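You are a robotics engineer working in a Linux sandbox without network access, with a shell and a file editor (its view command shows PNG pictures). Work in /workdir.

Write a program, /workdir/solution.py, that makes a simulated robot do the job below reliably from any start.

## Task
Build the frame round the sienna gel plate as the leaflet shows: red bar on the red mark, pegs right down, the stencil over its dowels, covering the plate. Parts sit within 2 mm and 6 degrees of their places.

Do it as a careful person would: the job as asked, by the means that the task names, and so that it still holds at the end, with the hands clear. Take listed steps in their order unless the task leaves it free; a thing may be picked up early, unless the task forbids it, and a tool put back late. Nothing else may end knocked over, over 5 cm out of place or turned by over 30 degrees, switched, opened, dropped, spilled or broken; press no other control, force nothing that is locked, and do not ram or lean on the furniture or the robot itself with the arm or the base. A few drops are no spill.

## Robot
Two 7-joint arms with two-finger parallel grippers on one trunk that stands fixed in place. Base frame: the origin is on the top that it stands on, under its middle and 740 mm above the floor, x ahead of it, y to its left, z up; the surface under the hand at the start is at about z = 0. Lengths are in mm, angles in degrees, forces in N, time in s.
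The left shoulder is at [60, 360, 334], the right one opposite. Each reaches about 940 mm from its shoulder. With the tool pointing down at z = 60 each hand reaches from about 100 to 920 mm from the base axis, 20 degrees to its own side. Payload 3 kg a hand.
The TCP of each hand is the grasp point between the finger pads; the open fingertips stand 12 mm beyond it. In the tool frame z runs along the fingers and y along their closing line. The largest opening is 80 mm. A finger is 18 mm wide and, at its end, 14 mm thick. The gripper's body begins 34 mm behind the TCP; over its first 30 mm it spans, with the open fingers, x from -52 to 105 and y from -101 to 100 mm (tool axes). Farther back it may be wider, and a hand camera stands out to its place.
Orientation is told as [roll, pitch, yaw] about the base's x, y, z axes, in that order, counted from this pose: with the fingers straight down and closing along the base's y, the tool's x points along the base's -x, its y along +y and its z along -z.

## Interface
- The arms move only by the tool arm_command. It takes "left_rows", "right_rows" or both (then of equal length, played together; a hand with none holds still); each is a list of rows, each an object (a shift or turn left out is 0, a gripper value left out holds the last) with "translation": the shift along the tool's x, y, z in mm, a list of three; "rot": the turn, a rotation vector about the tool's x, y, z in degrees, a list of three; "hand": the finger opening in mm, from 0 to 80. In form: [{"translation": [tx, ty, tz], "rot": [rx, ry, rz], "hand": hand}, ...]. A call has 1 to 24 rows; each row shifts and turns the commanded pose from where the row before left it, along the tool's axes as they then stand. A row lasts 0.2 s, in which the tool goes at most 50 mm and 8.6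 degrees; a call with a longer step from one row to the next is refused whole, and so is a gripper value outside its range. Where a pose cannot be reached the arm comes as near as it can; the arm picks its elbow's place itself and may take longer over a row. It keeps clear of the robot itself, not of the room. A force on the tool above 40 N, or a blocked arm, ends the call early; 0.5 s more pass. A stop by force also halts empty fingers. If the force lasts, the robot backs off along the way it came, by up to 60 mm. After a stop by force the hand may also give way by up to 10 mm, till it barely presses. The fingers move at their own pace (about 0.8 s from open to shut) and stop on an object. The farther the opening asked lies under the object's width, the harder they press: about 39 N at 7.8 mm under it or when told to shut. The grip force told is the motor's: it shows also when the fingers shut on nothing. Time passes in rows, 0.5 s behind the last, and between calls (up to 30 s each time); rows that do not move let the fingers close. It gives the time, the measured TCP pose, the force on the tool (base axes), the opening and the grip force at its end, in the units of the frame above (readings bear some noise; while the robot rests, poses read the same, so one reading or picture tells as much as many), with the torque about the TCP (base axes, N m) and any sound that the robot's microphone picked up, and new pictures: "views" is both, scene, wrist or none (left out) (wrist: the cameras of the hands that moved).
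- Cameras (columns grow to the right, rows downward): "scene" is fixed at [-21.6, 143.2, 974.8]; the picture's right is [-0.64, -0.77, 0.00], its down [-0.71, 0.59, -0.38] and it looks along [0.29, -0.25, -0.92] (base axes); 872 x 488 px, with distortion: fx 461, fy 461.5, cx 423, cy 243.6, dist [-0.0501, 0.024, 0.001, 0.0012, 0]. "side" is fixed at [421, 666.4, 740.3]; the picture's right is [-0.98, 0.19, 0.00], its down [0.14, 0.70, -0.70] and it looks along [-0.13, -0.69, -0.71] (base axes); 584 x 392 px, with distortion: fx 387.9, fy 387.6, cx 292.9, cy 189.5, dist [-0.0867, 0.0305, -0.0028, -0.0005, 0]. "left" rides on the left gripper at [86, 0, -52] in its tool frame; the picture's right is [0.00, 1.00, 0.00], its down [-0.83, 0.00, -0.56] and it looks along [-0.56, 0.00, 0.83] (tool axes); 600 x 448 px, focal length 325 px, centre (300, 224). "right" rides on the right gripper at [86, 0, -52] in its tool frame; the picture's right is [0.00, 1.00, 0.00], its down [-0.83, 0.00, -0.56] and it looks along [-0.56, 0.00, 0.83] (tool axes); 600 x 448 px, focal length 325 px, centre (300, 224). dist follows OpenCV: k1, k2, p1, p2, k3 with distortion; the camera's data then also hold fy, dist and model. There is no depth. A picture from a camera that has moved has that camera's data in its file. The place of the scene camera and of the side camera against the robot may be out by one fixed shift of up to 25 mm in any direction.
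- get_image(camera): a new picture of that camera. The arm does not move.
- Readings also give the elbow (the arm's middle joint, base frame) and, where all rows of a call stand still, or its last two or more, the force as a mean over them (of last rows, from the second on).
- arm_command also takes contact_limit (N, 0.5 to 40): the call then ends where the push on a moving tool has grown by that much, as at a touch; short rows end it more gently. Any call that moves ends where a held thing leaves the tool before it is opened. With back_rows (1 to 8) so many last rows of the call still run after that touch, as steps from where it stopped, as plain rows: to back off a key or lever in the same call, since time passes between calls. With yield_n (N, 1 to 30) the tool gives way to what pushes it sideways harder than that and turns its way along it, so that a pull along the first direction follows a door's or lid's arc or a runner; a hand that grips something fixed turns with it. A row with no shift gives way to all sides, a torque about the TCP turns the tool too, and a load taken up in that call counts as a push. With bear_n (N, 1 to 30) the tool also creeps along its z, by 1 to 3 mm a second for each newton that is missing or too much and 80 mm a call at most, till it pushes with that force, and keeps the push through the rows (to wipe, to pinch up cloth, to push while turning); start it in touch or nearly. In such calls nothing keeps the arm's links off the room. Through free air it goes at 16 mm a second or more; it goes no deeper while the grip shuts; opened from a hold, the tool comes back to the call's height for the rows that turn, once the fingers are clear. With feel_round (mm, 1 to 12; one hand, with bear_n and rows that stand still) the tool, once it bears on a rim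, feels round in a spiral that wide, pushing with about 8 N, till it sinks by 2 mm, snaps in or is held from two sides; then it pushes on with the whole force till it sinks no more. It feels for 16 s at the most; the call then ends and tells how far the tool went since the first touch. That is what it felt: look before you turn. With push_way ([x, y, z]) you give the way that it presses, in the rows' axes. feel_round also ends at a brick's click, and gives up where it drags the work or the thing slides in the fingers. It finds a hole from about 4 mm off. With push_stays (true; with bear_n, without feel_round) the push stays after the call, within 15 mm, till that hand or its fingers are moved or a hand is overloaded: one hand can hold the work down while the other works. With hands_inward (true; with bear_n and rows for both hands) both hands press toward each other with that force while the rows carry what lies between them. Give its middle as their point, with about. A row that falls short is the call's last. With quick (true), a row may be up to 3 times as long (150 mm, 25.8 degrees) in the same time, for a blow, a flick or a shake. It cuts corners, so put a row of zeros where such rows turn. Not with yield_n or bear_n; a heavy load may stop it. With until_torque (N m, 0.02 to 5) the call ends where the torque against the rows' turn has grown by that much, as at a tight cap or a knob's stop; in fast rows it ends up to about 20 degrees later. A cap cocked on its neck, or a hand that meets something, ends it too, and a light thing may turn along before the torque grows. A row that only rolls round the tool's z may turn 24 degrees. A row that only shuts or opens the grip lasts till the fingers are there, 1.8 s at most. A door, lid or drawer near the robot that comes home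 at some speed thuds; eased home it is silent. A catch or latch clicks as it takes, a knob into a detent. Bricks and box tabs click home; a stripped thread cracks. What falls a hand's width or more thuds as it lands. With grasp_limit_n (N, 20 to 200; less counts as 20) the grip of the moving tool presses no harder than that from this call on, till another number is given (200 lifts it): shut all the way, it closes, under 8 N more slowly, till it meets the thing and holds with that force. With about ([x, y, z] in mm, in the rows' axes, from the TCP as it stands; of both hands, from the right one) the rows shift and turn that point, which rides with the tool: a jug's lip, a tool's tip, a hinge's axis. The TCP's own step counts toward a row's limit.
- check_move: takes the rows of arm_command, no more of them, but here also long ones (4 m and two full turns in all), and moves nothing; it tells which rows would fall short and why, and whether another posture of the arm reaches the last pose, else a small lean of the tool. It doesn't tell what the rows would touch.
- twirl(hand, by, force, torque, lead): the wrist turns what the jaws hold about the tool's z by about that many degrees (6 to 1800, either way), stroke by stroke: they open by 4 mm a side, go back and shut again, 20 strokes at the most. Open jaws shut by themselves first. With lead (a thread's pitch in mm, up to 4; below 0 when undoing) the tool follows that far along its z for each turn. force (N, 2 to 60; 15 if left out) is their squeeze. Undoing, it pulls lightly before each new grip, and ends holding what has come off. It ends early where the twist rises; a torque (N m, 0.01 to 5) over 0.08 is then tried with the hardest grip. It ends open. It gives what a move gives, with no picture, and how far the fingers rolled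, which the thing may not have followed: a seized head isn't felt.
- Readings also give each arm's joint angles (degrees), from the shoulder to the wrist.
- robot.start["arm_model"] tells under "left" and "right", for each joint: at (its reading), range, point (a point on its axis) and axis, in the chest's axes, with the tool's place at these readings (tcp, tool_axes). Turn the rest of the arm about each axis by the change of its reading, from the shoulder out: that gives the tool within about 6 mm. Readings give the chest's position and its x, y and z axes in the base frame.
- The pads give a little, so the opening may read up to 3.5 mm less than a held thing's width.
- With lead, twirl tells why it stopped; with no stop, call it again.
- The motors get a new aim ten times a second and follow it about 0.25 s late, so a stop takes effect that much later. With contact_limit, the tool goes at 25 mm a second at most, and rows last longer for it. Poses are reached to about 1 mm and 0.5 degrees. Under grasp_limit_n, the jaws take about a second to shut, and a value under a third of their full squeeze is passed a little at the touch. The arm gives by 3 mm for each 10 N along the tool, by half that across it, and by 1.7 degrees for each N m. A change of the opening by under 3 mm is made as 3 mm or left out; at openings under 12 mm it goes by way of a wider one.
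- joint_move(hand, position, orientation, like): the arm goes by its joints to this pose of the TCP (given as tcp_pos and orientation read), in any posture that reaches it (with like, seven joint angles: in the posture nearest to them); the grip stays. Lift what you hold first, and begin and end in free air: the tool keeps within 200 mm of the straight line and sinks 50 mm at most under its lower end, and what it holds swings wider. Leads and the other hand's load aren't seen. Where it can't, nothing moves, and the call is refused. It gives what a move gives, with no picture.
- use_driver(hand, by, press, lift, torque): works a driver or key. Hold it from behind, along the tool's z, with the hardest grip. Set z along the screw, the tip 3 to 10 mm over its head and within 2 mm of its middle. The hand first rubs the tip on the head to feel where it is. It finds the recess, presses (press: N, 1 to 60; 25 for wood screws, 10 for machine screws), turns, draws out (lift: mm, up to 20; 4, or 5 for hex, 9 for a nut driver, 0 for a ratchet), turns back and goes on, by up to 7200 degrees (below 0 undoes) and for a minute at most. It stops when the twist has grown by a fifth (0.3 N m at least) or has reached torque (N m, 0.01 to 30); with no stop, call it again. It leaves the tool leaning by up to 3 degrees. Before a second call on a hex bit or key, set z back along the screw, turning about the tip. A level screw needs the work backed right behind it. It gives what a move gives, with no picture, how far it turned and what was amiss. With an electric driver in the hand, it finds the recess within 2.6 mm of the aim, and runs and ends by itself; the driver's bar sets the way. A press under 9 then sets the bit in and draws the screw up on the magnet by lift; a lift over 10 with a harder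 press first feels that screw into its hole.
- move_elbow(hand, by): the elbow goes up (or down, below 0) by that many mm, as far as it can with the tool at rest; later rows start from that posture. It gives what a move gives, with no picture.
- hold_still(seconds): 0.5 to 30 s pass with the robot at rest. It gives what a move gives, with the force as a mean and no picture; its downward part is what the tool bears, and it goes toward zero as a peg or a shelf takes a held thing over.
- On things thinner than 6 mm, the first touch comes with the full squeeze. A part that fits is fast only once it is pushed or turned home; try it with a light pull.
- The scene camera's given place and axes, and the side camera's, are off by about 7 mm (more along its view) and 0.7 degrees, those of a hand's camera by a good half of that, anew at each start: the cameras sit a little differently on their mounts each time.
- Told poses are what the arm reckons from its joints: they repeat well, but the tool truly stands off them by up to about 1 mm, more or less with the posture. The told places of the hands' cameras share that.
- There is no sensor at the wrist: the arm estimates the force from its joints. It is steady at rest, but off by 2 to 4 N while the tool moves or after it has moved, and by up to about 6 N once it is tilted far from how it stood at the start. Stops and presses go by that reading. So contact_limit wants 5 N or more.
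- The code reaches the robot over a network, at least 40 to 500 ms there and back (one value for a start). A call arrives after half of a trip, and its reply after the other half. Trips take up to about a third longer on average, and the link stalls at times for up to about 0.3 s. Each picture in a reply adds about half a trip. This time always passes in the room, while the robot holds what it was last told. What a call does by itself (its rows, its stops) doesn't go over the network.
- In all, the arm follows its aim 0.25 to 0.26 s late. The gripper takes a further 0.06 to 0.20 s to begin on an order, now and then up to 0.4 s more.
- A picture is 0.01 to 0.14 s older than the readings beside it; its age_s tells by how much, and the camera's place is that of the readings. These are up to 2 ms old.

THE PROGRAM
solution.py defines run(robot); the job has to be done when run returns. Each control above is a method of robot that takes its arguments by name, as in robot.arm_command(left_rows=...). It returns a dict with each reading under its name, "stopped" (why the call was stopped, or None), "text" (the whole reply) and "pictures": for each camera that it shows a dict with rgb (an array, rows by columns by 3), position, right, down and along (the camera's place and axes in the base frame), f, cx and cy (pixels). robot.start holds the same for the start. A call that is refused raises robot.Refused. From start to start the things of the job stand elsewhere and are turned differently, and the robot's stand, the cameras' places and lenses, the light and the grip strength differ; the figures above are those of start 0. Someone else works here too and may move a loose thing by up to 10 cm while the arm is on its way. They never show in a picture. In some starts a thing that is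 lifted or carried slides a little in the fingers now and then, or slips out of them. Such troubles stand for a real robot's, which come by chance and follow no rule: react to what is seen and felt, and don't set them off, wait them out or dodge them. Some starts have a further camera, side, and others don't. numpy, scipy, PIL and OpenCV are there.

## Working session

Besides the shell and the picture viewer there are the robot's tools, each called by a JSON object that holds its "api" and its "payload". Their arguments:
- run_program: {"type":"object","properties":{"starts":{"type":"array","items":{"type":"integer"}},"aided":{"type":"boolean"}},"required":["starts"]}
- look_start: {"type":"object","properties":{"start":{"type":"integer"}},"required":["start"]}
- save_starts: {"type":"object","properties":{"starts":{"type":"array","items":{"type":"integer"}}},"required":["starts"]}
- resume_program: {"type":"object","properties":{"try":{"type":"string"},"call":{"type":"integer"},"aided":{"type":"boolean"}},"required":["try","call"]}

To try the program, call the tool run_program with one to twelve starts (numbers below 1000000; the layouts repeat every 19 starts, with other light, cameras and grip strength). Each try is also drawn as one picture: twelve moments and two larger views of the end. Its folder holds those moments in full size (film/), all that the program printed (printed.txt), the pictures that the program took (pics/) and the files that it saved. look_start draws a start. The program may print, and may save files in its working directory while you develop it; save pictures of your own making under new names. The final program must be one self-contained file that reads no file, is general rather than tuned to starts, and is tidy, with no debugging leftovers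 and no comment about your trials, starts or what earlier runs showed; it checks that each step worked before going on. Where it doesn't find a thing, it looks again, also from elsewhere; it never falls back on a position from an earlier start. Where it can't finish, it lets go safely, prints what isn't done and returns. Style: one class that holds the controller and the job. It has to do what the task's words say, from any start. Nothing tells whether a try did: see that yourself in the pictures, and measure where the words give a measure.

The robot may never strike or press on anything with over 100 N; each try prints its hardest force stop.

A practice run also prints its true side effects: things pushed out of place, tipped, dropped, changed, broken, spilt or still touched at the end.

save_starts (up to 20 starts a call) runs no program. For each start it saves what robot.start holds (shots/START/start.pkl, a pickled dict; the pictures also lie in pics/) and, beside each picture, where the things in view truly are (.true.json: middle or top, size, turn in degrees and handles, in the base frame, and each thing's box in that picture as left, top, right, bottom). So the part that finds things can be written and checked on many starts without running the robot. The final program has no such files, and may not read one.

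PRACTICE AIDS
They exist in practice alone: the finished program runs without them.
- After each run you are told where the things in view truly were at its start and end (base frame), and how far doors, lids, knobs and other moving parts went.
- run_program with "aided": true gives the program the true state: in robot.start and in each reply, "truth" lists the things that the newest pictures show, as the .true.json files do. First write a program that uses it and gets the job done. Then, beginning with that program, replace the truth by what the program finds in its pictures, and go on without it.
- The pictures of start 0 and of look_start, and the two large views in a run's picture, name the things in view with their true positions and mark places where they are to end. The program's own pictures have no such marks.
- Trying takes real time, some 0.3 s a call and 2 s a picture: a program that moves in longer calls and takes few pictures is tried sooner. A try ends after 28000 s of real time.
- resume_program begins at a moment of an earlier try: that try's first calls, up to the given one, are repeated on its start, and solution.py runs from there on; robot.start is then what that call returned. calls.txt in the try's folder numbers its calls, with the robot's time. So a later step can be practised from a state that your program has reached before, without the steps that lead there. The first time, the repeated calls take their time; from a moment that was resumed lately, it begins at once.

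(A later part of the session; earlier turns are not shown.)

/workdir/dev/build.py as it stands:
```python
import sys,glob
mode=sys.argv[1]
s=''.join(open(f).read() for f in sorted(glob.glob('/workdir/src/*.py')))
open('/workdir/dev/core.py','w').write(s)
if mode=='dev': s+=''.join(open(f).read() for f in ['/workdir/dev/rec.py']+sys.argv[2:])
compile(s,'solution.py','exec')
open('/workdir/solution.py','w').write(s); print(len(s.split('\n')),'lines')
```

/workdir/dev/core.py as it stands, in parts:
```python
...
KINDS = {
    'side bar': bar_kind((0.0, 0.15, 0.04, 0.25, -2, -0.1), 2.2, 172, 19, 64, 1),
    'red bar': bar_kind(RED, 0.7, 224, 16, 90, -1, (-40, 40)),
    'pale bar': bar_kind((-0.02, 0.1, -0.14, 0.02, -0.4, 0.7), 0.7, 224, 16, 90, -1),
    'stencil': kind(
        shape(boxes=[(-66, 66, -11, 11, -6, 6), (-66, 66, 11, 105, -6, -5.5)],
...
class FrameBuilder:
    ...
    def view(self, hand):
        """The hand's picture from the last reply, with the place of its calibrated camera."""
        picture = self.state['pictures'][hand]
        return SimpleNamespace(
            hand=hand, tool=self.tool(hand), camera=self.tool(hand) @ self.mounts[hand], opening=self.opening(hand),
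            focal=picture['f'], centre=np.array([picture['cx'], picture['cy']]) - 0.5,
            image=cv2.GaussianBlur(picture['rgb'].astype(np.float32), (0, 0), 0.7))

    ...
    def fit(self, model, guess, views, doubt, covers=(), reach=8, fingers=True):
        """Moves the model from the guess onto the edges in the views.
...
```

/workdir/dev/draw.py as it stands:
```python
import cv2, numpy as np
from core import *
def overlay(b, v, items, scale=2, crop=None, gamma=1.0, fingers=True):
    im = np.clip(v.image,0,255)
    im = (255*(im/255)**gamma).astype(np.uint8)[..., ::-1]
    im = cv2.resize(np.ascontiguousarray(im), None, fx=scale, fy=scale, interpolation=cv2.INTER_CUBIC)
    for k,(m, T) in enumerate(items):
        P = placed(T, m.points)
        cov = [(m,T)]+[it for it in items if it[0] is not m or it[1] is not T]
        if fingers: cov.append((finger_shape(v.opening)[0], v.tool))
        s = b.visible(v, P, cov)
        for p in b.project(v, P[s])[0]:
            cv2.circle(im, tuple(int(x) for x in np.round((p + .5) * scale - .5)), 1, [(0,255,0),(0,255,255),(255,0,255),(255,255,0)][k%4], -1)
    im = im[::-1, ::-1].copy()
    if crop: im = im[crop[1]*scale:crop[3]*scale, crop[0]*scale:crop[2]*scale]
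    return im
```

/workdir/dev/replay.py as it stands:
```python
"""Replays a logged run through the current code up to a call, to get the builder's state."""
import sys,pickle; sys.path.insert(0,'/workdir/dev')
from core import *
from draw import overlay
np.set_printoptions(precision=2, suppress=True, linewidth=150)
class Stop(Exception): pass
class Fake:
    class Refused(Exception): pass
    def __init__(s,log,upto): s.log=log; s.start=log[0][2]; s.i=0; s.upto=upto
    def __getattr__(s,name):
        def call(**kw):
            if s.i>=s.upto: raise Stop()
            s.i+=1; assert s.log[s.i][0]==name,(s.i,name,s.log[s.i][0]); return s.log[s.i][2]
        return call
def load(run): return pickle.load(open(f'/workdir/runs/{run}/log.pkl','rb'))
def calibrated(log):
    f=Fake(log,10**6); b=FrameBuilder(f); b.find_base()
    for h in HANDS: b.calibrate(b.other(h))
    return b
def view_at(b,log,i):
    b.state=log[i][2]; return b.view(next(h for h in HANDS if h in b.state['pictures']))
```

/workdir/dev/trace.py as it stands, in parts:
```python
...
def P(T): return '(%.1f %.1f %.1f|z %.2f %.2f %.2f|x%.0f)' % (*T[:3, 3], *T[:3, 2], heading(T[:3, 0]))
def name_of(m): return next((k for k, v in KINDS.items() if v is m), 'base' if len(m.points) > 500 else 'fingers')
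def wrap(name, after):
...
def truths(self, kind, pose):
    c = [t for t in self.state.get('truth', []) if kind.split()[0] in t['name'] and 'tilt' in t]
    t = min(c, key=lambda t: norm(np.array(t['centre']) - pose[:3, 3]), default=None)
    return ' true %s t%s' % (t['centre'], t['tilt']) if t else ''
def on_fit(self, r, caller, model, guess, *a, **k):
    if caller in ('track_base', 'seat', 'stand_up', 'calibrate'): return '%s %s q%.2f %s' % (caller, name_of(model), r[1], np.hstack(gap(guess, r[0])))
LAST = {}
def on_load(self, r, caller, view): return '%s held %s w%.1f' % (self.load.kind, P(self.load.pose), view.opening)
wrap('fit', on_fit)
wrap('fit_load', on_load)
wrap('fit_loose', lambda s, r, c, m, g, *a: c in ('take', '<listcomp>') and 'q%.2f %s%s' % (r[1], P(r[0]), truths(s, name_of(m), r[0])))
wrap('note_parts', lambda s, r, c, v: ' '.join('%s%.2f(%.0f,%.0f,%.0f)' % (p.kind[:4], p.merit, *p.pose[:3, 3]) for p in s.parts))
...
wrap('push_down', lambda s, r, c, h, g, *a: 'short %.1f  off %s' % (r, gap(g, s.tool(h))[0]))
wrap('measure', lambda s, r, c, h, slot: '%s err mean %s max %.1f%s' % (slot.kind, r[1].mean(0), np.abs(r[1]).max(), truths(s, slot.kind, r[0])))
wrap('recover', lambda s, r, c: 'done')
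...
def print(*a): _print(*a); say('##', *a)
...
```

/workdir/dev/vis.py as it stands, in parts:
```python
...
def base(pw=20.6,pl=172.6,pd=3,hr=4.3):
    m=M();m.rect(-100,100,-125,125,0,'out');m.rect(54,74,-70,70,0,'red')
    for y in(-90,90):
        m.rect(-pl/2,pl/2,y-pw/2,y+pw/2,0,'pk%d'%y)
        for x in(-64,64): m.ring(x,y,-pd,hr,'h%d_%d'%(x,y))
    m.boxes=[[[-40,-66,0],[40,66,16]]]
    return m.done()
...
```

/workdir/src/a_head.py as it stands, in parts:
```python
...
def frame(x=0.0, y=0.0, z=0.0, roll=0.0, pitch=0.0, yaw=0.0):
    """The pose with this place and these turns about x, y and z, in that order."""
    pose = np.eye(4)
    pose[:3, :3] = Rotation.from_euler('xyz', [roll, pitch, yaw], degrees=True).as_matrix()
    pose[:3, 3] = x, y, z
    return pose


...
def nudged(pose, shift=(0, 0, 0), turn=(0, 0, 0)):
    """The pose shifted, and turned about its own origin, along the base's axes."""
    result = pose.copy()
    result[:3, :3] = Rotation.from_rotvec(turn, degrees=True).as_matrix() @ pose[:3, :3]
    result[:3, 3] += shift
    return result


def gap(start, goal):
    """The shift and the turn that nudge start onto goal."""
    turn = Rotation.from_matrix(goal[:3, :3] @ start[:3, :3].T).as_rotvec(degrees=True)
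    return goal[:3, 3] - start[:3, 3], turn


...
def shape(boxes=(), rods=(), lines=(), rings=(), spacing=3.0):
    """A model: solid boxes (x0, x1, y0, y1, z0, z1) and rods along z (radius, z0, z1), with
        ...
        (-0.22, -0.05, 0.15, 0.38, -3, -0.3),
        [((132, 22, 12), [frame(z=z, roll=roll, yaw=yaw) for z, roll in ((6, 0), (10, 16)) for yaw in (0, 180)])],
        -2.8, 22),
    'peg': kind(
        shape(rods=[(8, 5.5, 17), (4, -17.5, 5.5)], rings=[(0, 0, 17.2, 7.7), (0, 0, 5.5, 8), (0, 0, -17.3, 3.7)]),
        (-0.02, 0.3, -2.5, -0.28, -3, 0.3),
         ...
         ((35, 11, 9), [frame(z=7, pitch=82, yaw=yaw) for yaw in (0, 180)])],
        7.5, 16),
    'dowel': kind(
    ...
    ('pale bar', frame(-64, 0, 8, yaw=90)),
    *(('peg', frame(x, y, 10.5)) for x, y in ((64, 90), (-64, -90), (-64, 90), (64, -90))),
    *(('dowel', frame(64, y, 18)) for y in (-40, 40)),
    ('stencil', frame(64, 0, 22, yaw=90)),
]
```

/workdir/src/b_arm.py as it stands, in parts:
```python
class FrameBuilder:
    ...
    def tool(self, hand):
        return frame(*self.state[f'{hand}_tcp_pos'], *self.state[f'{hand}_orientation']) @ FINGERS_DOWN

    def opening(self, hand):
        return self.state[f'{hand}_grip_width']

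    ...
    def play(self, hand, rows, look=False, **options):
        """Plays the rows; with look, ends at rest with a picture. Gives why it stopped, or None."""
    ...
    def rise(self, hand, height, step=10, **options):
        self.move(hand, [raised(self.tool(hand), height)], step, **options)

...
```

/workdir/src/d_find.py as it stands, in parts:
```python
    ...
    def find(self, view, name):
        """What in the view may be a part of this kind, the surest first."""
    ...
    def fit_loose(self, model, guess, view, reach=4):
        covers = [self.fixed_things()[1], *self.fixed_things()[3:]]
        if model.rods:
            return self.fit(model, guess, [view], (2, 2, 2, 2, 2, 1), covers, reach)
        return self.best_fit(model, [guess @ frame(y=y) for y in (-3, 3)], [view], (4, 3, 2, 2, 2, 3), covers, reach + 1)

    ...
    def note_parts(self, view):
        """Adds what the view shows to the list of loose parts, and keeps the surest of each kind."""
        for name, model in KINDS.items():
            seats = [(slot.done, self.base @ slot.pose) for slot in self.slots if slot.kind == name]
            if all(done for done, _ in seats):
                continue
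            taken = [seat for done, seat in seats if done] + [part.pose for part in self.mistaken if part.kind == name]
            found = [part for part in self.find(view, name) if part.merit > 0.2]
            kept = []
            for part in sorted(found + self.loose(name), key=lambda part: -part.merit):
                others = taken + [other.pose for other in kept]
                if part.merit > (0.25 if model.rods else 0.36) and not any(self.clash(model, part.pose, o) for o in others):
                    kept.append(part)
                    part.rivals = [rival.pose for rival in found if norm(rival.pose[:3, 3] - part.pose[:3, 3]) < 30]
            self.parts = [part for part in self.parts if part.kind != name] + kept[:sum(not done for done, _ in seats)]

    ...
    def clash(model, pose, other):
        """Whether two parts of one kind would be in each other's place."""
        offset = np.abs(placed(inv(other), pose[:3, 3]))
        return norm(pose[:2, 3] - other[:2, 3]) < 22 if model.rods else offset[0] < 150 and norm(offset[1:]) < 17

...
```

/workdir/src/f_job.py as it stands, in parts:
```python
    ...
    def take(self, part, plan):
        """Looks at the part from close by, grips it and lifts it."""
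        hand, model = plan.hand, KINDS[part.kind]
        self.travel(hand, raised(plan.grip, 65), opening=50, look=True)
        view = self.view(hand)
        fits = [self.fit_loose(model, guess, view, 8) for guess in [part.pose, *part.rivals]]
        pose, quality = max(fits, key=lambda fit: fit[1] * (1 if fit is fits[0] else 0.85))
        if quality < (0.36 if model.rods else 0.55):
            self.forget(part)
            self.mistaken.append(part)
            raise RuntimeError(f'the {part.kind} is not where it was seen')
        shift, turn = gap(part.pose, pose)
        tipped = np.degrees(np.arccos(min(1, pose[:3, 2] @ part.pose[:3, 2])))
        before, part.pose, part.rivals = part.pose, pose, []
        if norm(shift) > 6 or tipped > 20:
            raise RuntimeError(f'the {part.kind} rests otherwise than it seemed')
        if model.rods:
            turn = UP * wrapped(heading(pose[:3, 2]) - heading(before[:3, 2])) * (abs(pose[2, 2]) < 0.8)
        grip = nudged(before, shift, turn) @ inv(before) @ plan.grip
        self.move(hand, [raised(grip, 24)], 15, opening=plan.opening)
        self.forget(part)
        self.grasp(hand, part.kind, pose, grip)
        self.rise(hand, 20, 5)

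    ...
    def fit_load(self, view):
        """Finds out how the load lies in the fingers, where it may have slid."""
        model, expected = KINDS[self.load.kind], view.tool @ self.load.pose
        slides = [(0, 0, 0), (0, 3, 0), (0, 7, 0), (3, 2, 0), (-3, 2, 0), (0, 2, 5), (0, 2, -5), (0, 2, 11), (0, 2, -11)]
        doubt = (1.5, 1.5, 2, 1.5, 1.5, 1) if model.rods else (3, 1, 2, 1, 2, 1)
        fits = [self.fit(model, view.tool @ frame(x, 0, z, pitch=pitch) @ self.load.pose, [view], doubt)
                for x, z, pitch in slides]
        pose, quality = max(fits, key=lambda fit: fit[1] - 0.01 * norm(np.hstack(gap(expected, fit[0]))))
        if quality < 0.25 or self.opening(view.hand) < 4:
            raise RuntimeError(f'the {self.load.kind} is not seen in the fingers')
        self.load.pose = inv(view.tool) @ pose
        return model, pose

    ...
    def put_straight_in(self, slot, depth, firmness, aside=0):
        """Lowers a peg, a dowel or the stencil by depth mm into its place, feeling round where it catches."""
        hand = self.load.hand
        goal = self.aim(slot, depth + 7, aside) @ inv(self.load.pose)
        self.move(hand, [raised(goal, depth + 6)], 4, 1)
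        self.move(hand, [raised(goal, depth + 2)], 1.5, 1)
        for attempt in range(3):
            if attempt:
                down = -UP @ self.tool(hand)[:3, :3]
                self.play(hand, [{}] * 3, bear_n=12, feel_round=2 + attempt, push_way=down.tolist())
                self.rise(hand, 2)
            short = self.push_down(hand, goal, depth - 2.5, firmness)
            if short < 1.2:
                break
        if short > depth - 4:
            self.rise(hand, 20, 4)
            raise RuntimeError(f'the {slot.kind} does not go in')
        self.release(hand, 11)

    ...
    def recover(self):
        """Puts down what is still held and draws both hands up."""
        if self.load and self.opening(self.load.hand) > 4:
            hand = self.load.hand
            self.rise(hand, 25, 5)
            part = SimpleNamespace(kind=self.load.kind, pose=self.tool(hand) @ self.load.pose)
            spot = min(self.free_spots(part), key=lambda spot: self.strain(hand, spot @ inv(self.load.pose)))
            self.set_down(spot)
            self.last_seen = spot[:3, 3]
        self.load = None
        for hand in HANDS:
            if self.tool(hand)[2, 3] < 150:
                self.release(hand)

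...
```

```bash
cd /workdir && python - <<'E'
def sub(p,*pairs):
    s=open(p).read()
    for a,b in pairs:
        assert s.count(a)==1,(p,a,s.count(a)); s=s.replace(a,b)
    open(p,'w').write(s)
sub('src/a_head.py',
("shape(rods=[(8, 5.5, 17), (4, -17.5, 5.5)], rings=[(0, 0, 17.2, 7.7), (0, 0, 5.5, 8), (0, 0, -17.3, 3.7)])",
 "shape(rods=[(7.8, 6.8, 17.1), (3.8, -17.1, 6.8)],\n              rings=[(0, 0, 17.4, 7.6), (0, 0, 6.5, 7.6), (0, 0, -17.4, 3.1)])"),
("frame(x, y, 10.5)","frame(x, y, 10)"),
("('stencil', frame(64, 0, 22, yaw=90))","('stencil', frame(64, 0, 22.8, yaw=90))"),
("((6, 0), (10, 16))","((6.8, 0), (10, 16))"),
("        7.5, 16),","        8, 16),"))
sub('src/d_find.py',
("""            taken = [seat for done, seat in seats if done] + [part.pose for part in self.mistaken if part.kind == name]
            found = [part for part in self.find(view, name) if part.merit > 0.2]
""","""            taken = [seat for done, seat in seats if done]
            found = [part for part in self.find(view, name) if part.merit > 0.2]
            for part, wrong in product(found, self.mistaken):
                part.merit *= 0.75 if wrong.kind == name and self.clash(model, part.pose, wrong.pose) else 1
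"""))
sub('src/f_job.py',
("""        fits = [self.fit_loose(model, guess, view, 8) for guess in [part.pose, *part.rivals]]
""","""        beside = [nudged(part.pose, shift) for shift in product((-3, 3), (-3, 3), (0,))]
        fits = [self.fit_loose(model, guess, view, 8) for guess in [part.pose, *beside, *part.rivals]]
"""),
("doubt = (1.5, 1.5, 2, 1.5, 1.5, 1) if model.rods else (3, 1, 2, 1, 2, 1)","doubt = (0.6, 0.6, 2, 1.5, 1.5, 1) if model.rods else (3, 1, 2, 1, 2, 1)"),
("""                self.play(hand, [{}] * 3, bear_n=12, feel_round=2 + attempt, push_way=down.tolist())
                self.rise(hand, 2)
""","""                self.play(hand, [{}] * 3, bear_n=12, feel_round=2 + attempt, push_way=down.tolist())
                self.rise(hand, 2)
                if short > depth - 4 > -gap(self.tool(hand), goal)[0][2] - 3:
                    goal[:2, 3] = self.tool(hand)[:2, 3]
"""),
("""        if self.load and self.opening(self.load.hand) > 4:
            hand = self.load.hand
""","""        if self.load:
            self.last_seen = self.tool(self.load.hand)[:3, 3]
        if self.load and self.opening(self.load.hand) > 4:
            hand = self.load.hand
"""))
sub('dev/trace.py',
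("def on_load(self, r, caller, view): return '%s held %s w%.1f' % (self.load.kind, P(self.load.pose), view.opening)",
 "def on_load(self, r, caller, view): return '%s held %s w%.1f  world %s%s' % (self.load.kind, P(self.load.pose), view.opening, r[1][:3, 3], truths(self, self.load.kind, r[1]))"),
("if caller in ('track_base', 'seat', 'stand_up', 'calibrate'): return '%s %s q%.2f %s' % (caller, name_of(model), r[1], np.hstack(gap(guess, r[0])))",
 "if caller in ('seat', 'stand_up', 'calibrate') or caller == 'track_base' and (r[1] < .65 or norm(gap(guess, r[0])[0]) > 1.5): return '%s %s q%.2f %s' % (caller, name_of(model), r[1], np.hstack(gap(guess, r[0])))"),
("wrap('fit_loose', lambda s, r, c, m, g, *a: c in ('take', '<listcomp>') and 'q%.2f %s%s' % (r[1], P(r[0]), truths(s, name_of(m), r[0])))",
 "FITS = []\nwrap('fit_loose', lambda s, r, c, m, g, *a: c in ('take', '<listcomp>') and FITS.append((r[1], 'q%.2f %s%s' % (r[1], P(r[0]), truths(s, name_of(m), r[0])))))\n"
 "def flush(s, *a, **k):\n    t = FITS and 'hover %s' % max(FITS)[1]; FITS.clear(); return t\nwrap('forget', flush)"),
("'%s err mean %s max %.1f%s' % (slot.kind, r[1].mean(0), np.abs(r[1]).max(),","'%s err mean %s max %.1f tilt %.1f base %s%s' % (slot.kind, r[1].mean(0), np.abs(r[1]).max(), np.degrees(np.arccos(min(1, r[0][2, 2]))), s.base[:3, 3],"))
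E
cat > dev/sub.py <<'E'
def sub(p,*pairs):
    p='/workdir/'+p; s=open(p).read()
    for a,b in pairs:
        assert s.count(a)==1,(p,a,s.count(a)); s=s.replace(a,b)
    open(p,'w').write(s)
E
python dev/build.py dev dev/trace.py
```

```text
1121 lines
```

{"api": "run_program", "payload": {"starts": [1,7,10], "aided": true}}

```text
start 1: the program ran to its end; ended at 826 s after 379 calls; force stops 0; side effects: none; picture: runs/025_start1/film.png
truly, at the start (base frame, mm): dark side bar middle [385.0, 83.0, 22.0], turned -88.0 degrees; dark side bar middle [385.0, -267.0, 22.0], turned -92.0 degrees; pale front bar middle [385.0, -327.0, 20.0], turned 1.0 degrees; red back bar middle [385.0, -387.0, 20.0], turned -1.0 degrees; yellow peg middle [245.0, -267.0, 30.0], turned -90.0 degrees; yellow peg middle [245.0, -317.0, 30.0], turned -90.0 degrees; yellow peg middle [245.0, -367.0, 30.0], turned -90.0 degrees; yellow peg middle [245.0, -417.0, 30.0], turned -90.0 degrees; register dowel middle [168.0, 52.0, 18.0], turned 78.0 degrees; register dowel middle [150.0, 188.0, 18.0], turned 4.0 degrees; framed pebble stencil middle [344.0, 220.0, 19.0], turned -35.0 degrees; frame leaflet middle [620.0, -92.0, 133.0], turned -90.0 degrees; teal t-shirt middle [329.0, -596.0, 32.0], its own corners (two of the hem, then the upper outer ends) [[241.0, -604.0, 2.0], [314.0, -591.0, 1.0], [374.0, -694.0, 1.0], [270.0, -520.0, 1.0]], the middle of its top edge [416.0, -619.0, 2.0], 21% lying open; frame project board middle [355.0, -92.0, 16.0], turned -90.0 degrees; gel plate base middle [320.0, -92.0, 26.0], turned -90.0 degrees
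truly, at the end (base frame, mm): dark side bar middle [320.0, -182.0, 31.0], turned -90.0 degrees; dark side bar middle [319.0, -2.0, 31.0], turned -90.0 degrees; pale front bar middle [255.0, -93.0, 32.0], turned 90.0 degrees; red back bar middle [384.0, -92.0, 32.0], turned 90.0 degrees; yellow peg middle [384.0, -2.0, 34.0], turned -91.0 degrees; yellow peg middle [256.0, -183.0, 34.0], turned -87.0 degrees; yellow peg middle [255.0, -3.0, 34.0], turned -105.0 degrees; yellow peg middle [384.0, -182.0, 35.0], turned -89.0 degrees; register dowel middle [383.0, -132.0, 42.0], turned 78.0 degrees; register dowel middle [384.0, -53.0, 42.0], turned 5.0 degrees; framed pebble stencil middle [336.0, -92.0, 47.0], turned -90.0 degrees; teal t-shirt middle [329.0, -596.0, 32.0], its own corners (two of the hem, then the upper outer ends) [[241.0, -604.0, 2.0], [314.0, -591.0, 1.0], [374.0, -694.0, 1.0], [270.0, -520.0, 1.0]], the middle of its top edge [416.0, -619.0, 2.0], 21% lying open; spotted cloth middle [332.0, 421.0, 15.0], its own corners [[468.0, 491.0, 1.0], [253.0, 501.0, 1.0], [205.0, 343.0, 1.0], [448.0, 353.0, 2.0]], 38% lying open
   [stop] stopped in row 4 (left hand): the force on the tool changed by as much as was asked; the commanded pose now li
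side bar: stopped in row 4 (left hand): the force on the tool changed by as much as was asked; the commanded pose now lies on the row's line, as far along as the tool got
   [stop] stopped in row 3 (left hand): it sank and bears again, or is held from two sides; the commanded pose is now th
peg: the left arm did not get where it was sent
Not done: []
cpu 32 s

start 7: the program ran to its end; ended at 812 s after 377 calls; force stops 0; side effects: none; picture: runs/025_start7/film.png
truly, at the start (base frame, mm): dark side bar middle [370.0, 174.0, 22.0], turned -94.0 degrees; dark side bar middle [385.0, -167.0, 22.0], turned -92.0 degrees; pale front bar middle [385.0, -227.0, 20.0], turned 1.0 degrees; red back bar middle [385.0, -287.0, 20.0], turned -1.0 degrees; yellow peg middle [245.0, -167.0, 30.0], turned -90.0 degrees; yellow peg middle [245.0, -217.0, 30.0], turned -90.0 degrees; yellow peg middle [245.0, -267.0, 30.0], turned -90.0 degrees; yellow peg middle [245.0, -317.0, 30.0], turned -90.0 degrees; register dowel middle [187.0, 173.0, 6.0], turned -92.0 degrees; register dowel middle [187.0, 294.0, 18.0], turned -29.0 degrees; framed pebble stencil middle [393.0, 297.0, 19.0], turned -89.0 degrees; frame leaflet middle [620.0, 8.0, 133.0], turned -90.0 degrees; frame project board middle [355.0, 8.0, 16.0], turned -90.0 degrees; gel plate base middle [320.0, 8.0, 26.0], turned -90.0 degrees; teal t-shirt middle [329.0, -496.0, 32.0], its own corners (two of the hem, then the upper outer ends) [[241.0, -504.0, 2.0], [314.0, -491.0, 1.0], [374.0, -594.0, 1.0], [270.0, -420.0, 1.0]], the middle of its top edge [416.0, -519.0, 2.0], 21% lying open
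truly, at the end (base frame, mm): dark side bar middle [320.0, 97.0, 31.0], turned -90.0 degrees; dark side bar middle [321.0, -83.0, 31.0], turned -90.0 degrees; pale front bar middle [257.0, 7.0, 32.0], turned 90.0 degrees; red back bar middle [385.0, 7.0, 32.0], turned 90.0 degrees; yellow peg middle [384.0, 97.0, 34.0], turned -90.0 degrees; yellow peg middle [256.0, -83.0, 34.0], turned -90.0 degrees; yellow peg middle [256.0, 97.0, 34.0], turned -90.0 degrees; yellow peg middle [385.0, -83.0, 34.0], turned -89.0 degrees; register dowel middle [385.0, 48.0, 42.0], turned -146.0 degrees; register dowel middle [385.0, -33.0, 42.0], turned -44.0 degrees; framed pebble stencil middle [338.0, 7.0, 47.0], turned -90.0 degrees; teal t-shirt middle [329.0, -496.0, 32.0], its own corners (two of the hem, then the upper outer ends) [[241.0, -504.0, 2.0], [314.0, -491.0, 1.0], [374.0, -594.0, 1.0], [270.0, -420.0, 1.0]], the middle of its top edge [416.0, -519.0, 2.0], 21% lying open; spotted cloth middle [332.0, 521.0, 15.0], its own corners [[468.0, 591.0, 1.0], [253.0, 601.0, 1.0], [205.0, 443.0, 1.0], [448.0, 453.0, 2.0]], 38% lying open
pale bar: the fingers missed the pale bar
   [stop] stopped in row 3 (left hand): it sank and bears again, or is held from two sides; the commanded pose is now th
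dowel: no hand can take the dowel
Not done: []
cpu 28 s

start 10: the program ran to its end; ended at 598 s after 279 calls; force stops 1, the hardest at 47 N; side effects: none; picture: runs/025_start10/film.png
truly, at the start (base frame, mm): dark side bar middle [367.0, 210.0, 22.0], turned 93.0 degrees; dark side bar middle [385.0, -167.0, 22.0], turned -92.0 degrees; pale front bar middle [385.0, -227.0, 20.0], turned 1.0 degrees; red back bar middle [419.0, -301.0, 20.0], turned -171.0 degrees; yellow peg middle [245.0, -167.0, 30.0], turned -90.0 degrees; yellow peg middle [245.0, -217.0, 30.0], turned -90.0 degrees; yellow peg middle [245.0, -267.0, 30.0], turned -90.0 degrees; yellow peg middle [245.0, -317.0, 30.0], turned -90.0 degrees; register dowel middle [171.0, 174.0, 18.0], turned 99.0 degrees; register dowel middle [167.0, 273.0, 18.0], turned 1.0 degrees; framed pebble stencil middle [408.0, 346.0, 27.0], turned -11.0 degrees; frame leaflet middle [620.0, 8.0, 133.0], turned -90.0 degrees; frame project board middle [355.0, 8.0, 16.0], turned -90.0 degrees; gel plate base middle [320.0, 8.0, 26.0], turned -90.0 degrees
truly, at the end (base frame, mm): dark side bar middle [320.0, 98.0, 31.0], turned 90.0 degrees; dark side bar middle [321.0, -82.0, 31.0], turned -90.0 degrees; pale front bar middle [256.0, 8.0, 32.0], turned 90.0 degrees; red back bar middle [384.0, 9.0, 32.0], turned -90.0 degrees; yellow peg middle [384.0, 98.0, 34.0], turned -90.0 degrees; yellow peg middle [257.0, -82.0, 34.0], turned -90.0 degrees; yellow peg middle [256.0, 98.0, 34.0], turned -90.0 degrees; yellow peg middle [385.0, -81.0, 34.0], turned -89.0 degrees; register dowel middle [384.0, -31.0, 42.0], turned 96.0 degrees; register dowel middle [167.0, 273.0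, 18.0], turned 1.0 degrees; framed pebble stencil middle [407.0, 347.0, 27.0], turned -11.0 degrees; teal t-shirt middle [329.0, -496.0, 32.0], its own corners (two of the hem, then the upper outer ends) [[242.0, -503.0, 2.0], [314.0, -491.0, 1.0], [374.0, -594.0, 1.0], [270.0, -420.0, 1.0]], the middle of its top edge [416.0, -519.0, 2.0], 21% lying open; spotted cloth middle [332.0, 521.0, 15.0], its own corners [[468.0, 591.0, 1.0], [253.0, 601.0, 1.0], [205.0, 443.0, 1.0], [448.0, 453.0, 2.0]], 38% lying open
   [stop] stopped in row 3 (left hand): it sank and bears again, or is held from two sides; the commanded pose is now th
   [stop] stopped in row 3 (left hand): the force on the tool passed its limit at 47 N (the readings are from after the 
dowel: no hand can take the dowel
dowel: no hand can take the dowel
dowel: no hand can take the dowel
dowel: no hand can take the dowel
dowel: no hand can take the dowel
dowel: no hand can take the dowel
Not done: ['dowel', 'stencil']
cpu 27 s
```

```bash
cd /workdir; cut -c1-200 runs/025_start1/trace.txt | grep -v "fit: seat\|note_parts\|calibrate"
```

```text
   3    12s fit: track_base base q0.83 [-1.31  1.7  -0.71  0.18 -0.01 -0.31]
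  12    42s plan: side bar (385.2 -266.2 21.7|z -0.01 -0.01 1.00|x178) -> left cost 0.8 open 38 grip (385.2 -266.4 36.2|z 0.01 0.01 -1.00|x-2) put (320.6 -182.4 46.0|z -0.00 0.00 -1.00|x0)
  15    57s forget: hover q0.84 (386.5 -266.6 22.1|z -0.01 -0.01 1.00|x178) true [385.0, -267.0, 22.0] t0
##    [stop] stopped in row 4 (left hand): the force on the tool changed by as much as was asked; the commanded pose now li
## side bar: stopped in row 4 (left hand): the force on the tool changed by as much as was asked; the commanded pose now lies on the row's line, as far along as the tool got
  19    64s recover: done
  20    64s plan: side bar (385.2 82.8 21.8|z -0.00 0.01 1.00|x2) -> left cost 0.5 open 38 grip (385.2 82.9 36.3|z 0.00 -0.01 -1.00|x2) put (320.6 -182.4 46.0|z 0.00 -0.00 -1.00|x0)
  22    70s forget: hover q0.84 (386.0 83.1 22.2|z -0.01 -0.01 1.00|x2) true [385.0, 83.0, 22.0] t0
  25    75s grasp: left w19.0 f27 held (0.1 0.0 15.4|z -0.00 -0.00 -1.00|x-0)
  28    82s fit_load: side bar held (-0.1 0.1 16.2|z 0.00 -0.00 -1.00|x0) w19.0  world [ 320.31 -181.98   46.45] true [319.0, -182.0, 46.0] t1
  36   104s measure: side bar err mean [ 0.38 -0.22 -0.07] max 0.4 tilt 0.0 base [320.18 -92.94  24.96] true [321.0, -183.0, 31.0] t0
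  43   128s plan: side bar (360.3 -248.3 21.7|z -0.01 -0.02 1.00|x176) -> left cost 3.4 open 26 grip (375.2 -249.6 36.3|z 0.01 0.02 -1.00|x-4) put (335.0 -2.9 46.0|z 0.00 -0.00 -1.00|x0)
  46   139s forget: hover q0.83 (360.5 -249.4 21.8|z -0.00 -0.00 1.00|x176) true [360.0, -249.0, 22.0] t0
  49   144s grasp: left w19.2 f27 held (-15.1 0.0 13.7|z -0.00 -0.00 -1.00|x-180)
  52   152s fit_load: side bar held (-15.5 -0.1 14.6|z -0.01 0.00 -1.00|x0) w19.2  world [319.46  -2.98  46.49] true [319.0, -3.0, 47.0] t0
  60   175s measure: side bar err mean [ 0.35 -0.02  0.3 ] max 0.7 tilt 0.5 base [320.38 -92.42  24.89] true [321.0, -2.0, 31.0] t0
  62   180s plan: red bar (385.1 -386.4 21.5|z 0.01 -0.00 1.00|x179) -> right cost 2.1 open 38 grip (385.2 -386.4 34.5|z -0.01 0.00 -1.00|x179) put (384.4 -92.3 45.9|z 0.00 -0.00 -1.00|x-90)
  64   186s forget: hover q0.91 (384.6 -387.0 21.2|z 0.01 0.00 1.00|x179) true [385.0, -387.0, 20.0] t0
  67   191s grasp: right w19.2 f27 held (-0.7 0.0 12.4|z -0.01 -0.00 -1.00|x-0)
  70   198s fit_load: red bar held (-1.3 -0.1 13.4|z 0.00 -0.00 -1.00|x180) w19.2  world [385.5  -91.94  56.3 ] true [385.0, -92.0, 56.0] t0
  80   226s measure: red bar err mean [-0.45 -0.52 -0.17] max 0.9 tilt 1.3 base [320.71 -92.03  24.84] true [384.0, -93.0, 32.0] t0
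  82   231s plan: pale bar (384.8 -325.7 21.0|z -0.00 -0.10 1.00|x1) -> left cost 2.5 open 38 grip (384.7 -326.9 33.9|z 0.00 0.10 -1.00|x1) put (256.7 -92.1 45.8|z 0.00 0.00 -1.00|x90)
  85   242s forget: hover q0.84 (386.3 -326.5 21.6|z -0.01 -0.09 1.00|x1) true [385.0, -327.0, 20.0] t0
  88   247s grasp: left w19.2 f27 held (-0.0 0.0 12.4|z -0.00 0.00 -1.00|x0)
  91   255s fit_load: pale bar held (3.0 -0.1 13.6|z 0.00 0.00 -1.00|x0) w19.2  world [255.83 -88.94  55.67] true [256.0, -93.0, 55.0] t4
 101   284s measure: pale bar err mean [0.07 0.64 0.07] max 0.7 tilt 1.5 base [320.   -92.75  24.94] true [256.0, -91.0, 32.0] t0
 102   284s plan: peg (246.0 -266.6 31.0|z -0.01 0.00 1.00|x0) -> left cost 0.1 open 34 grip (246.0 -266.6 51.3|z 0.00 0.00 -1.00|x75) put (384.1 -2.8 55.2|z -0.01 0.00 -1.00|x75)
 104   293s forget: hover q0.74 (246.0 -266.0 30.7|z -0.00 0.00 1.00|x-0) true [245.0, -267.0, 30.0] t0
 107   298s grasp: left w14.3 f26 held (0.7 0.0 21.2|z 0.01 -0.00 -1.00|x75)
 110   305s fit_load: peg held (-2.2 0.1 23.2|z 0.01 0.00 -1.00|x75) w14.3  world [383.89  -5.42  63.17] true [384.0, -4.0, 64.0] t1
 112   309s fit_load: peg held (-2.2 0.1 23.2|z 0.01 0.00 -1.00|x75) w14.3  world [384.82  -1.84  65.03] true [385.0, -1.0, 66.0] t1
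 132   342s push_down: short -2.5  off [-0.6  -0.3  -2.51]
 136   353s measure: peg err mean [-0.28  0.69 -0.45] max 0.8 tilt 1.8 base [320.37 -92.09  24.56] true [384.0, -1.0, 34.0] t2
 137   353s plan: peg (246.3 -316.1 31.3|z -0.01 0.00 1.00|x0) -> left cost 0.4 open 34 grip (246.3 -316.1 51.6|z 0.00 0.00 -1.00|x45) put (256.7 -182.2 54.9|z -0.01 0.00 -1.00|x45)
 140   363s forget: hover q0.75 (246.7 -316.1 30.9|z 0.00 0.01 1.00|x-0) true [245.0, -317.0, 30.0] t0
 143   368s grasp: left w14.8 f27 held (-0.4 0.0 20.5|z 0.01 -0.01 -1.00|x45)
 146   375s fit_load: peg held (-3.2 0.4 22.9|z 0.02 -0.02 -1.00|x45) w14.8  world [ 254.67 -184.7    62.18] true [255.0, -184.0, 63.0] t1
 148   378s fit_load: peg held (-3.1 0.4 22.8|z 0.02 -0.03 -1.00|x45) w14.8  world [ 256.07 -181.58   64.16] true [256.0, -181.0, 65.0] t1
 158   394s push_down: short 21.1  off [-0.31 -1.23 21.16]
##    [stop] stopped in row 3 (left hand): it sank and bears again, or is held from two sides; the commanded pose is now th
 175   433s push_down: short -2.5  off [ 0.4   0.5  -2.64]
 180   446s measure: peg err mean [-0.53 -0.67  1.67] max 1.9 tilt 1.5 base [320.54 -92.23  24.56] true [255.0, -183.0, 36.0] t4
 192   469s push_down: short -0.6  off [ 0.83 -0.21 -0.36]
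 195   478s measure: peg err mean [-0.15 -0.07 -0.1 ] max 0.2 tilt 0.2 base [320.39 -92.49  24.7 ] true [255.0, -183.0, 34.0] t1
 196   478s reaches: left NO (246.1 -366.1 51.3|z 0.00 0.00 -1.00|x30) (256.4 -2.7 55.0|z -0.01 0.00 -1.00|x30) left hand would fall short: row 4, 6 (row 4: the arm would meet the other arm; short by 
 197   478s reaches: left NO (246.1 -366.1 51.3|z 0.00 0.00 -1.00|x-15) (256.4 -2.7 55.0|z -0.01 0.00 -1.00|x-15) left hand would fall short: row 4, 6 (row 4: the arm would meet the other arm; short b
 198   478s reaches: left NO (246.1 -366.1 51.3|z 0.00 0.00 -1.00|x30) (256.4 -2.6 55.0|z -0.01 -0.00 -1.00|x45) left hand would fall short: row 4, 6 (row 4: the arm would meet the other arm; short by
 199   478s reaches: left NO (246.1 -366.1 51.3|z 0.00 0.00 -1.00|x-15) (256.4 -2.6 55.0|z -0.01 -0.00 -1.00|x0) left hand would fall short: row 4, 6 (row 4: the arm would meet the other arm; short by
 200   478s reaches: left NO (246.1 -366.1 51.3|z 0.00 0.00 -1.00|x-30) (256.4 -2.6 55.0|z -0.01 -0.00 -1.00|x-15) left hand would fall short: row 4, 6 (row 4: the arm would meet the other arm; short 
 201   478s reaches: left NO (246.1 -366.1 51.3|z 0.00 0.00 -1.00|x-30) (256.3 -2.6 55.0|z -0.01 -0.01 -1.00|x0) left hand would fall short: row 4, 6 (row 4: the arm would meet the other arm; short by
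 202   478s plan: peg (246.1 -366.1 31.0|z -0.01 0.00 1.00|x-0) -> left cost 2.7 open 34 grip (246.1 -366.1 54.2|z -0.35 -0.35 -0.87|x45) put (256.4 -2.7 57.8|z -0.44 -0.25 -0.86|x30)
 205   492s forget: hover q0.76 (246.8 -366.3 29.7|z -0.01 0.02 1.00|x-0) true [245.0, -367.0, 30.0] t0
 208   496s grasp: left w14.6 f27 held (11.4 0.0 20.2|z -0.49 -0.01 -0.87|x49)
 211   505s fit_load: peg held (11.6 0.4 20.4|z -0.50 -0.02 -0.86|x34) w14.6  world [256.18  -2.78  64.55] true [254.0, -4.0, 65.0] t1
 230   536s push_down: short -0.2  off [ 0.35  0.12 -0.14]
 235   549s fit: track_base base q0.83 [ 0.7  -0.27  1.6  -0.14 -0.09 -0.05]
 235   549s measure: peg err mean [-0.65 -0.91 -0.47] max 1.1 tilt 2.1 base [320.12 -92.42  24.77] true [255.0, -3.0, 34.0] t3
 236   549s plan: peg (246.0 -416.0 31.0|z -0.00 -0.00 1.00|x-0) -> left cost 3.4 open 34 grip (246.0 -416.0 53.2|z -0.22 -0.13 -0.97|x30) put (384.5 -182.1 57.0|z -0.23 -0.13 -0.96|x30)
## peg: the left arm did not get where it was sent
 240   561s recover: done
 241   561s plan: peg (246.0 -416.0 31.0|z -0.00 -0.00 1.00|x-0) -> left cost 3.4 open 34 grip (246.0 -416.0 53.2|z -0.22 -0.13 -0.97|x30) put (384.5 -182.1 57.0|z -0.23 -0.13 -0.96|x30)
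 243   567s forget: hover q0.78 (245.6 -417.0 28.8|z 0.02 0.02 1.00|x-0) true [245.0, -417.0, 30.0] t0
 246   572s grasp: left w14.6 f27 held (5.5 0.0 21.8|z -0.25 -0.00 -0.97|x31)
 249   580s fit_load: peg held (4.8 0.2 22.3|z -0.25 -0.01 -0.97|x31) w14.6  world [ 384.21 -182.64   64.41] true [384.0, -183.0, 65.0] t1
 269   613s push_down: short -1.6  off [ 0.39 -0.02 -1.6 ]
 274   626s measure: peg err mean [0.4  0.16 0.62] max 0.7 tilt 0.2 base [320.33 -92.27  24.64] true [384.0, -182.0, 35.0] t1
 276   631s reaches: right NO (167.9 51.6 31.5|z 0.00 0.00 -1.00|x-15) (384.6 -132.0 56.1|z -0.01 -0.00 -1.00|x-15) right hand would fall short: row 4 (row 4: the arm would meet the robot's body; shor
 277   631s reaches: right NO (167.9 51.6 31.5|z 0.00 0.00 -1.00|x30) (384.6 -132.1 56.1|z -0.01 0.00 -1.00|x0) right hand would fall short: row 4 (row 4: the arm would meet the robot's body; short by
 278   631s reaches: right NO (167.9 51.6 31.5|z 0.00 0.00 -1.00|x-15) (384.6 -132.1 56.1|z -0.01 0.00 -1.00|x-30) right hand would fall short: row 4 (row 4: the arm would meet the robot's body; short
 279   631s reaches: right NO (167.9 51.6 31.5|z 0.00 0.00 -1.00|x30) (384.6 -132.1 56.1|z -0.01 0.01 -1.00|x-15) right hand would fall short: row 4 (row 4: the arm would meet the robot's body; short 
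 280   631s reaches: left NO (167.9 51.6 31.5|z 0.00 0.00 -1.00|x45) (384.6 -132.0 56.1|z -0.01 -0.00 -1.00|x45) left hand would fall short: row 3, 4, 5, 6, 7, 8, 9, 10 (row 3: the arm would meet the 
 281   631s reaches: right NO (167.9 51.6 31.5|z 0.00 0.00 -1.00|x45) (384.6 -132.1 56.1|z -0.01 0.01 -1.00|x0) right hand would fall short: row 4 (row 4: the arm would meet the robot's body; short by
 282   631s reaches: left NO (167.9 51.6 31.5|z 0.00 0.00 -1.00|x-0) (384.6 -132.0 56.1|z -0.01 -0.00 -1.00|x0) left hand would fall short: row 3, 4, 5, 6, 7, 8 (row 3: the arm would meet the robot's 
 283   631s reaches: left NO (167.9 51.6 31.5|z 0.00 0.00 -1.00|x45) (384.6 -132.0 56.1|z -0.01 -0.00 -1.00|x60) left hand would fall short: row 3, 4, 5, 6, 7, 8, 9, 10 (row 3: the arm would meet the 
 284   631s reaches: right NO (167.9 51.6 33.5|z -0.25 0.07 -0.97|x-15) (384.6 -132.0 58.0|z -0.26 0.06 -0.96|x-15) right hand would fall short: row 3, 4, 5, 6, 7, 8, 9, 10 (row 3: the arm would meet 
 285   631s reaches: right NO (167.9 51.6 31.5|z 0.00 0.00 -1.00|x45) (384.6 -132.2 56.1|z -0.01 0.01 -1.00|x-15) right hand would fall short: row 4 (row 4: the arm would meet the robot's body; short 
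 286   631s plan: dowel (167.9 51.6 18.0|z -0.01 -0.00 1.00|x-0) -> right cost 2.4 open 30 grip (167.9 51.6 34.4|z -0.25 -0.43 -0.87|x-120) put (384.7 -132.0 59.0|z -0.26 -0.44 -0.86|x-120)
 289   644s forget: hover q0.77 (168.4 52.7 17.2|z -0.00 -0.00 1.00|x0) true [168.0, 52.0, 18.0] t0
 292   649s grasp: right w10.9 f27 held (-7.9 0.0 14.7|z 0.50 -0.00 -0.87|x-117)
 296   661s fit_load: dowel held (-7.6 -0.1 14.5|z 0.50 -0.00 -0.87|x-117) w10.9  world [ 384.21 -132.43   66.32] true [384.0, -132.0, 66.0] t0
 313   689s push_down: short -2.0  off [-0.73 -0.06 -1.92]
 317   698s measure: dowel err mean [-0.2   0.11  0.22] max 0.4 tilt 0.6 base [319.75 -91.68  24.4 ] true [383.0, -132.0, 42.0] t0
 318   698s plan: dowel (149.5 187.7 17.8|z 0.01 0.00 1.00|x-0) -> right cost 0.1 open 30 grip (149.5 187.7 31.3|z 0.00 0.00 -1.00|x-90) put (383.6 -51.6 55.9|z 0.01 0.00 -1.00|x-90)
 320   706s forget: hover q0.74 (149.8 189.2 16.6|z 0.01 0.01 1.00|x0) true [150.0, 188.0, 18.0] t0
 323   712s grasp: right w11.2 f27 held (-0.4 0.0 12.8|z -0.01 -0.00 -1.00|x-90)
 326   719s fit_load: dowel held (-0.1 -0.1 12.3|z -0.01 0.00 -1.00|x-90) w11.2  world [384.67 -51.86  66.01] true [384.0, -52.0, 66.0] t1
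 326   719s fit: track_base base q0.78 [ 0.08 -1.67  0.61 -0.02 -0.15  0.09]
 343   747s push_down: short -1.5  off [-0.06  0.3  -1.49]
 347   758s measure: dowel err mean [-0.15 -0.74  0.66] max 1.1 tilt 1.2 base [319.63 -92.06  24.15] true [383.0, -53.0, 42.0] t2
 348   758s plan: stencil (371.2 258.9 19.4|z 0.00 0.01 1.00|x145) -> right cost 0.6 open 40 grip (371.2 259.0 28.9|z -0.00 -0.01 -1.00|x-35) put (383.6 -92.0 56.4|z 0.00 0.00 -1.00|x-90)
 351   768s forget: hover q0.85 (371.1 259.0 19.4|z 0.00 -0.00 1.00|x145) true [344.0, 220.0, 19.0] t0
 354   773s grasp: right w21.3 f27 held (0.0 0.0 10.0|z 0.00 -0.00 -1.00|x180)
 357   781s fit_load: stencil held (0.0 -0.1 9.6|z 0.00 0.01 -1.00|x180) w21.3  world [355.91 -92.01  75.  ] true [309.0, -92.0, 74.0] t1
 374   811s push_down: short -0.3  off [ 0.5   0.58 -0.24]
 378   821s measure: stencil err mean [-0.51 -0.22  0.22] max 0.9 tilt 0.2 base [320.33 -91.83  24.76] true [336.0, -92.0, 47.0] t0
## Not done: []
## cpu 32 s
```

```bash
cd /workdir && python dev/build.py dev dev/trace.py >/dev/null && cat > /tmp/t.py <<'E'
import sys; sys.path.insert(0,'/workdir/dev')
from replay import *
log=load('025_start1'); b=calibrated(log)
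v=view_at(b,log,84); m=KINDS['pale bar']
T=frame(385,-327,20,yaw=1); P,q=b.fit(m,T,[v],(4,3,2,2,2,3),reach=5); print(q,gap(T,P))
a=overlay(b,v,[(m,P)],2,(140,0,460,448),0.8)
v=view_at(b,log,91); P=v.tool@frame(0,0,13,roll=180); P,q=b.fit(m,P,[v],(3,1,2,1,2,1)); print(q,P[:3,3])
print([t for t in b.state['truth'] if 'pale' in t['name']], b.state['left_orientation'])
c=overlay(b,v,[(m,P)],2,(140,0,460,448),0.8)
cv2.imwrite('/tmp/m.png',np.hstack([a,c]))
for i in range(85,93): print(i,log[i][2].get('left_tcp_pos'),log[i][2].get('left_orientation'),[(t['centre'],t['tilt'],t['foot_top_z']) for t in log[i][2].get('truth',[]) if 'pale' in t['name']])
E
python /tmp/t.py
```

```text
0.8882102322648011 (array([ 1.89, -0.12,  1.82]), array([ 0.32, -0.22,  0.01]))
0.7644959330807153 [255.86 -93.17  55.76]
[{'name': 'pale front bar', 'centre': [256.0, -93.0, 55.0], 'size': [224.0, 20.0, 16.0], 'yaw': 90.0, 'tilt': 4, 'foot_top_z': [46.0, 65.0]}] [0.5, -0.4, -89.8]
85 [387.6, -327.6, 58.8] [-4.9, 0.3, -179.4] [([385.0, -327.0, 20.0], 0, [12.0, 28.0])]
86 [386.2, -327.2, 40.9] [-4.9, 0.3, -178.9] [([385.0, -327.0, 20.0], 0, [12.0, 28.0])]
87 [386.8, -328.2, 34.0] [-4.9, 0.2, -178.9] [([385.0, -327.0, 20.0], 0, [12.0, 28.0])]
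88 [386.5, -328.5, 34.8] [-5.1, 0.2, -178.9] [([385.0, -327.0, 20.0], 2, [12.0, 29.0])]
89 [386.5, -328.0, 53.8] [-5.2, 0.2, -178.9] [([385.0, -327.0, 39.0], 2, [31.0, 48.0])]
90 [257.4, -92.0, 77.5] [-0.1, 0.1, -89.7] [([257.0, -93.0, 63.0], 3, [55.0, 72.0])]
91 [255.8, -91.8, 69.3] [0.5, -0.4, -89.8] [([256.0, -93.0, 55.0], 4, [46.0, 65.0])]
92 [255.9, -101.5, 66.3] [4.7, 0.1, -90.2] [([257.0, -102.0, 52.0], 8, [43.0, 61.0])]
```

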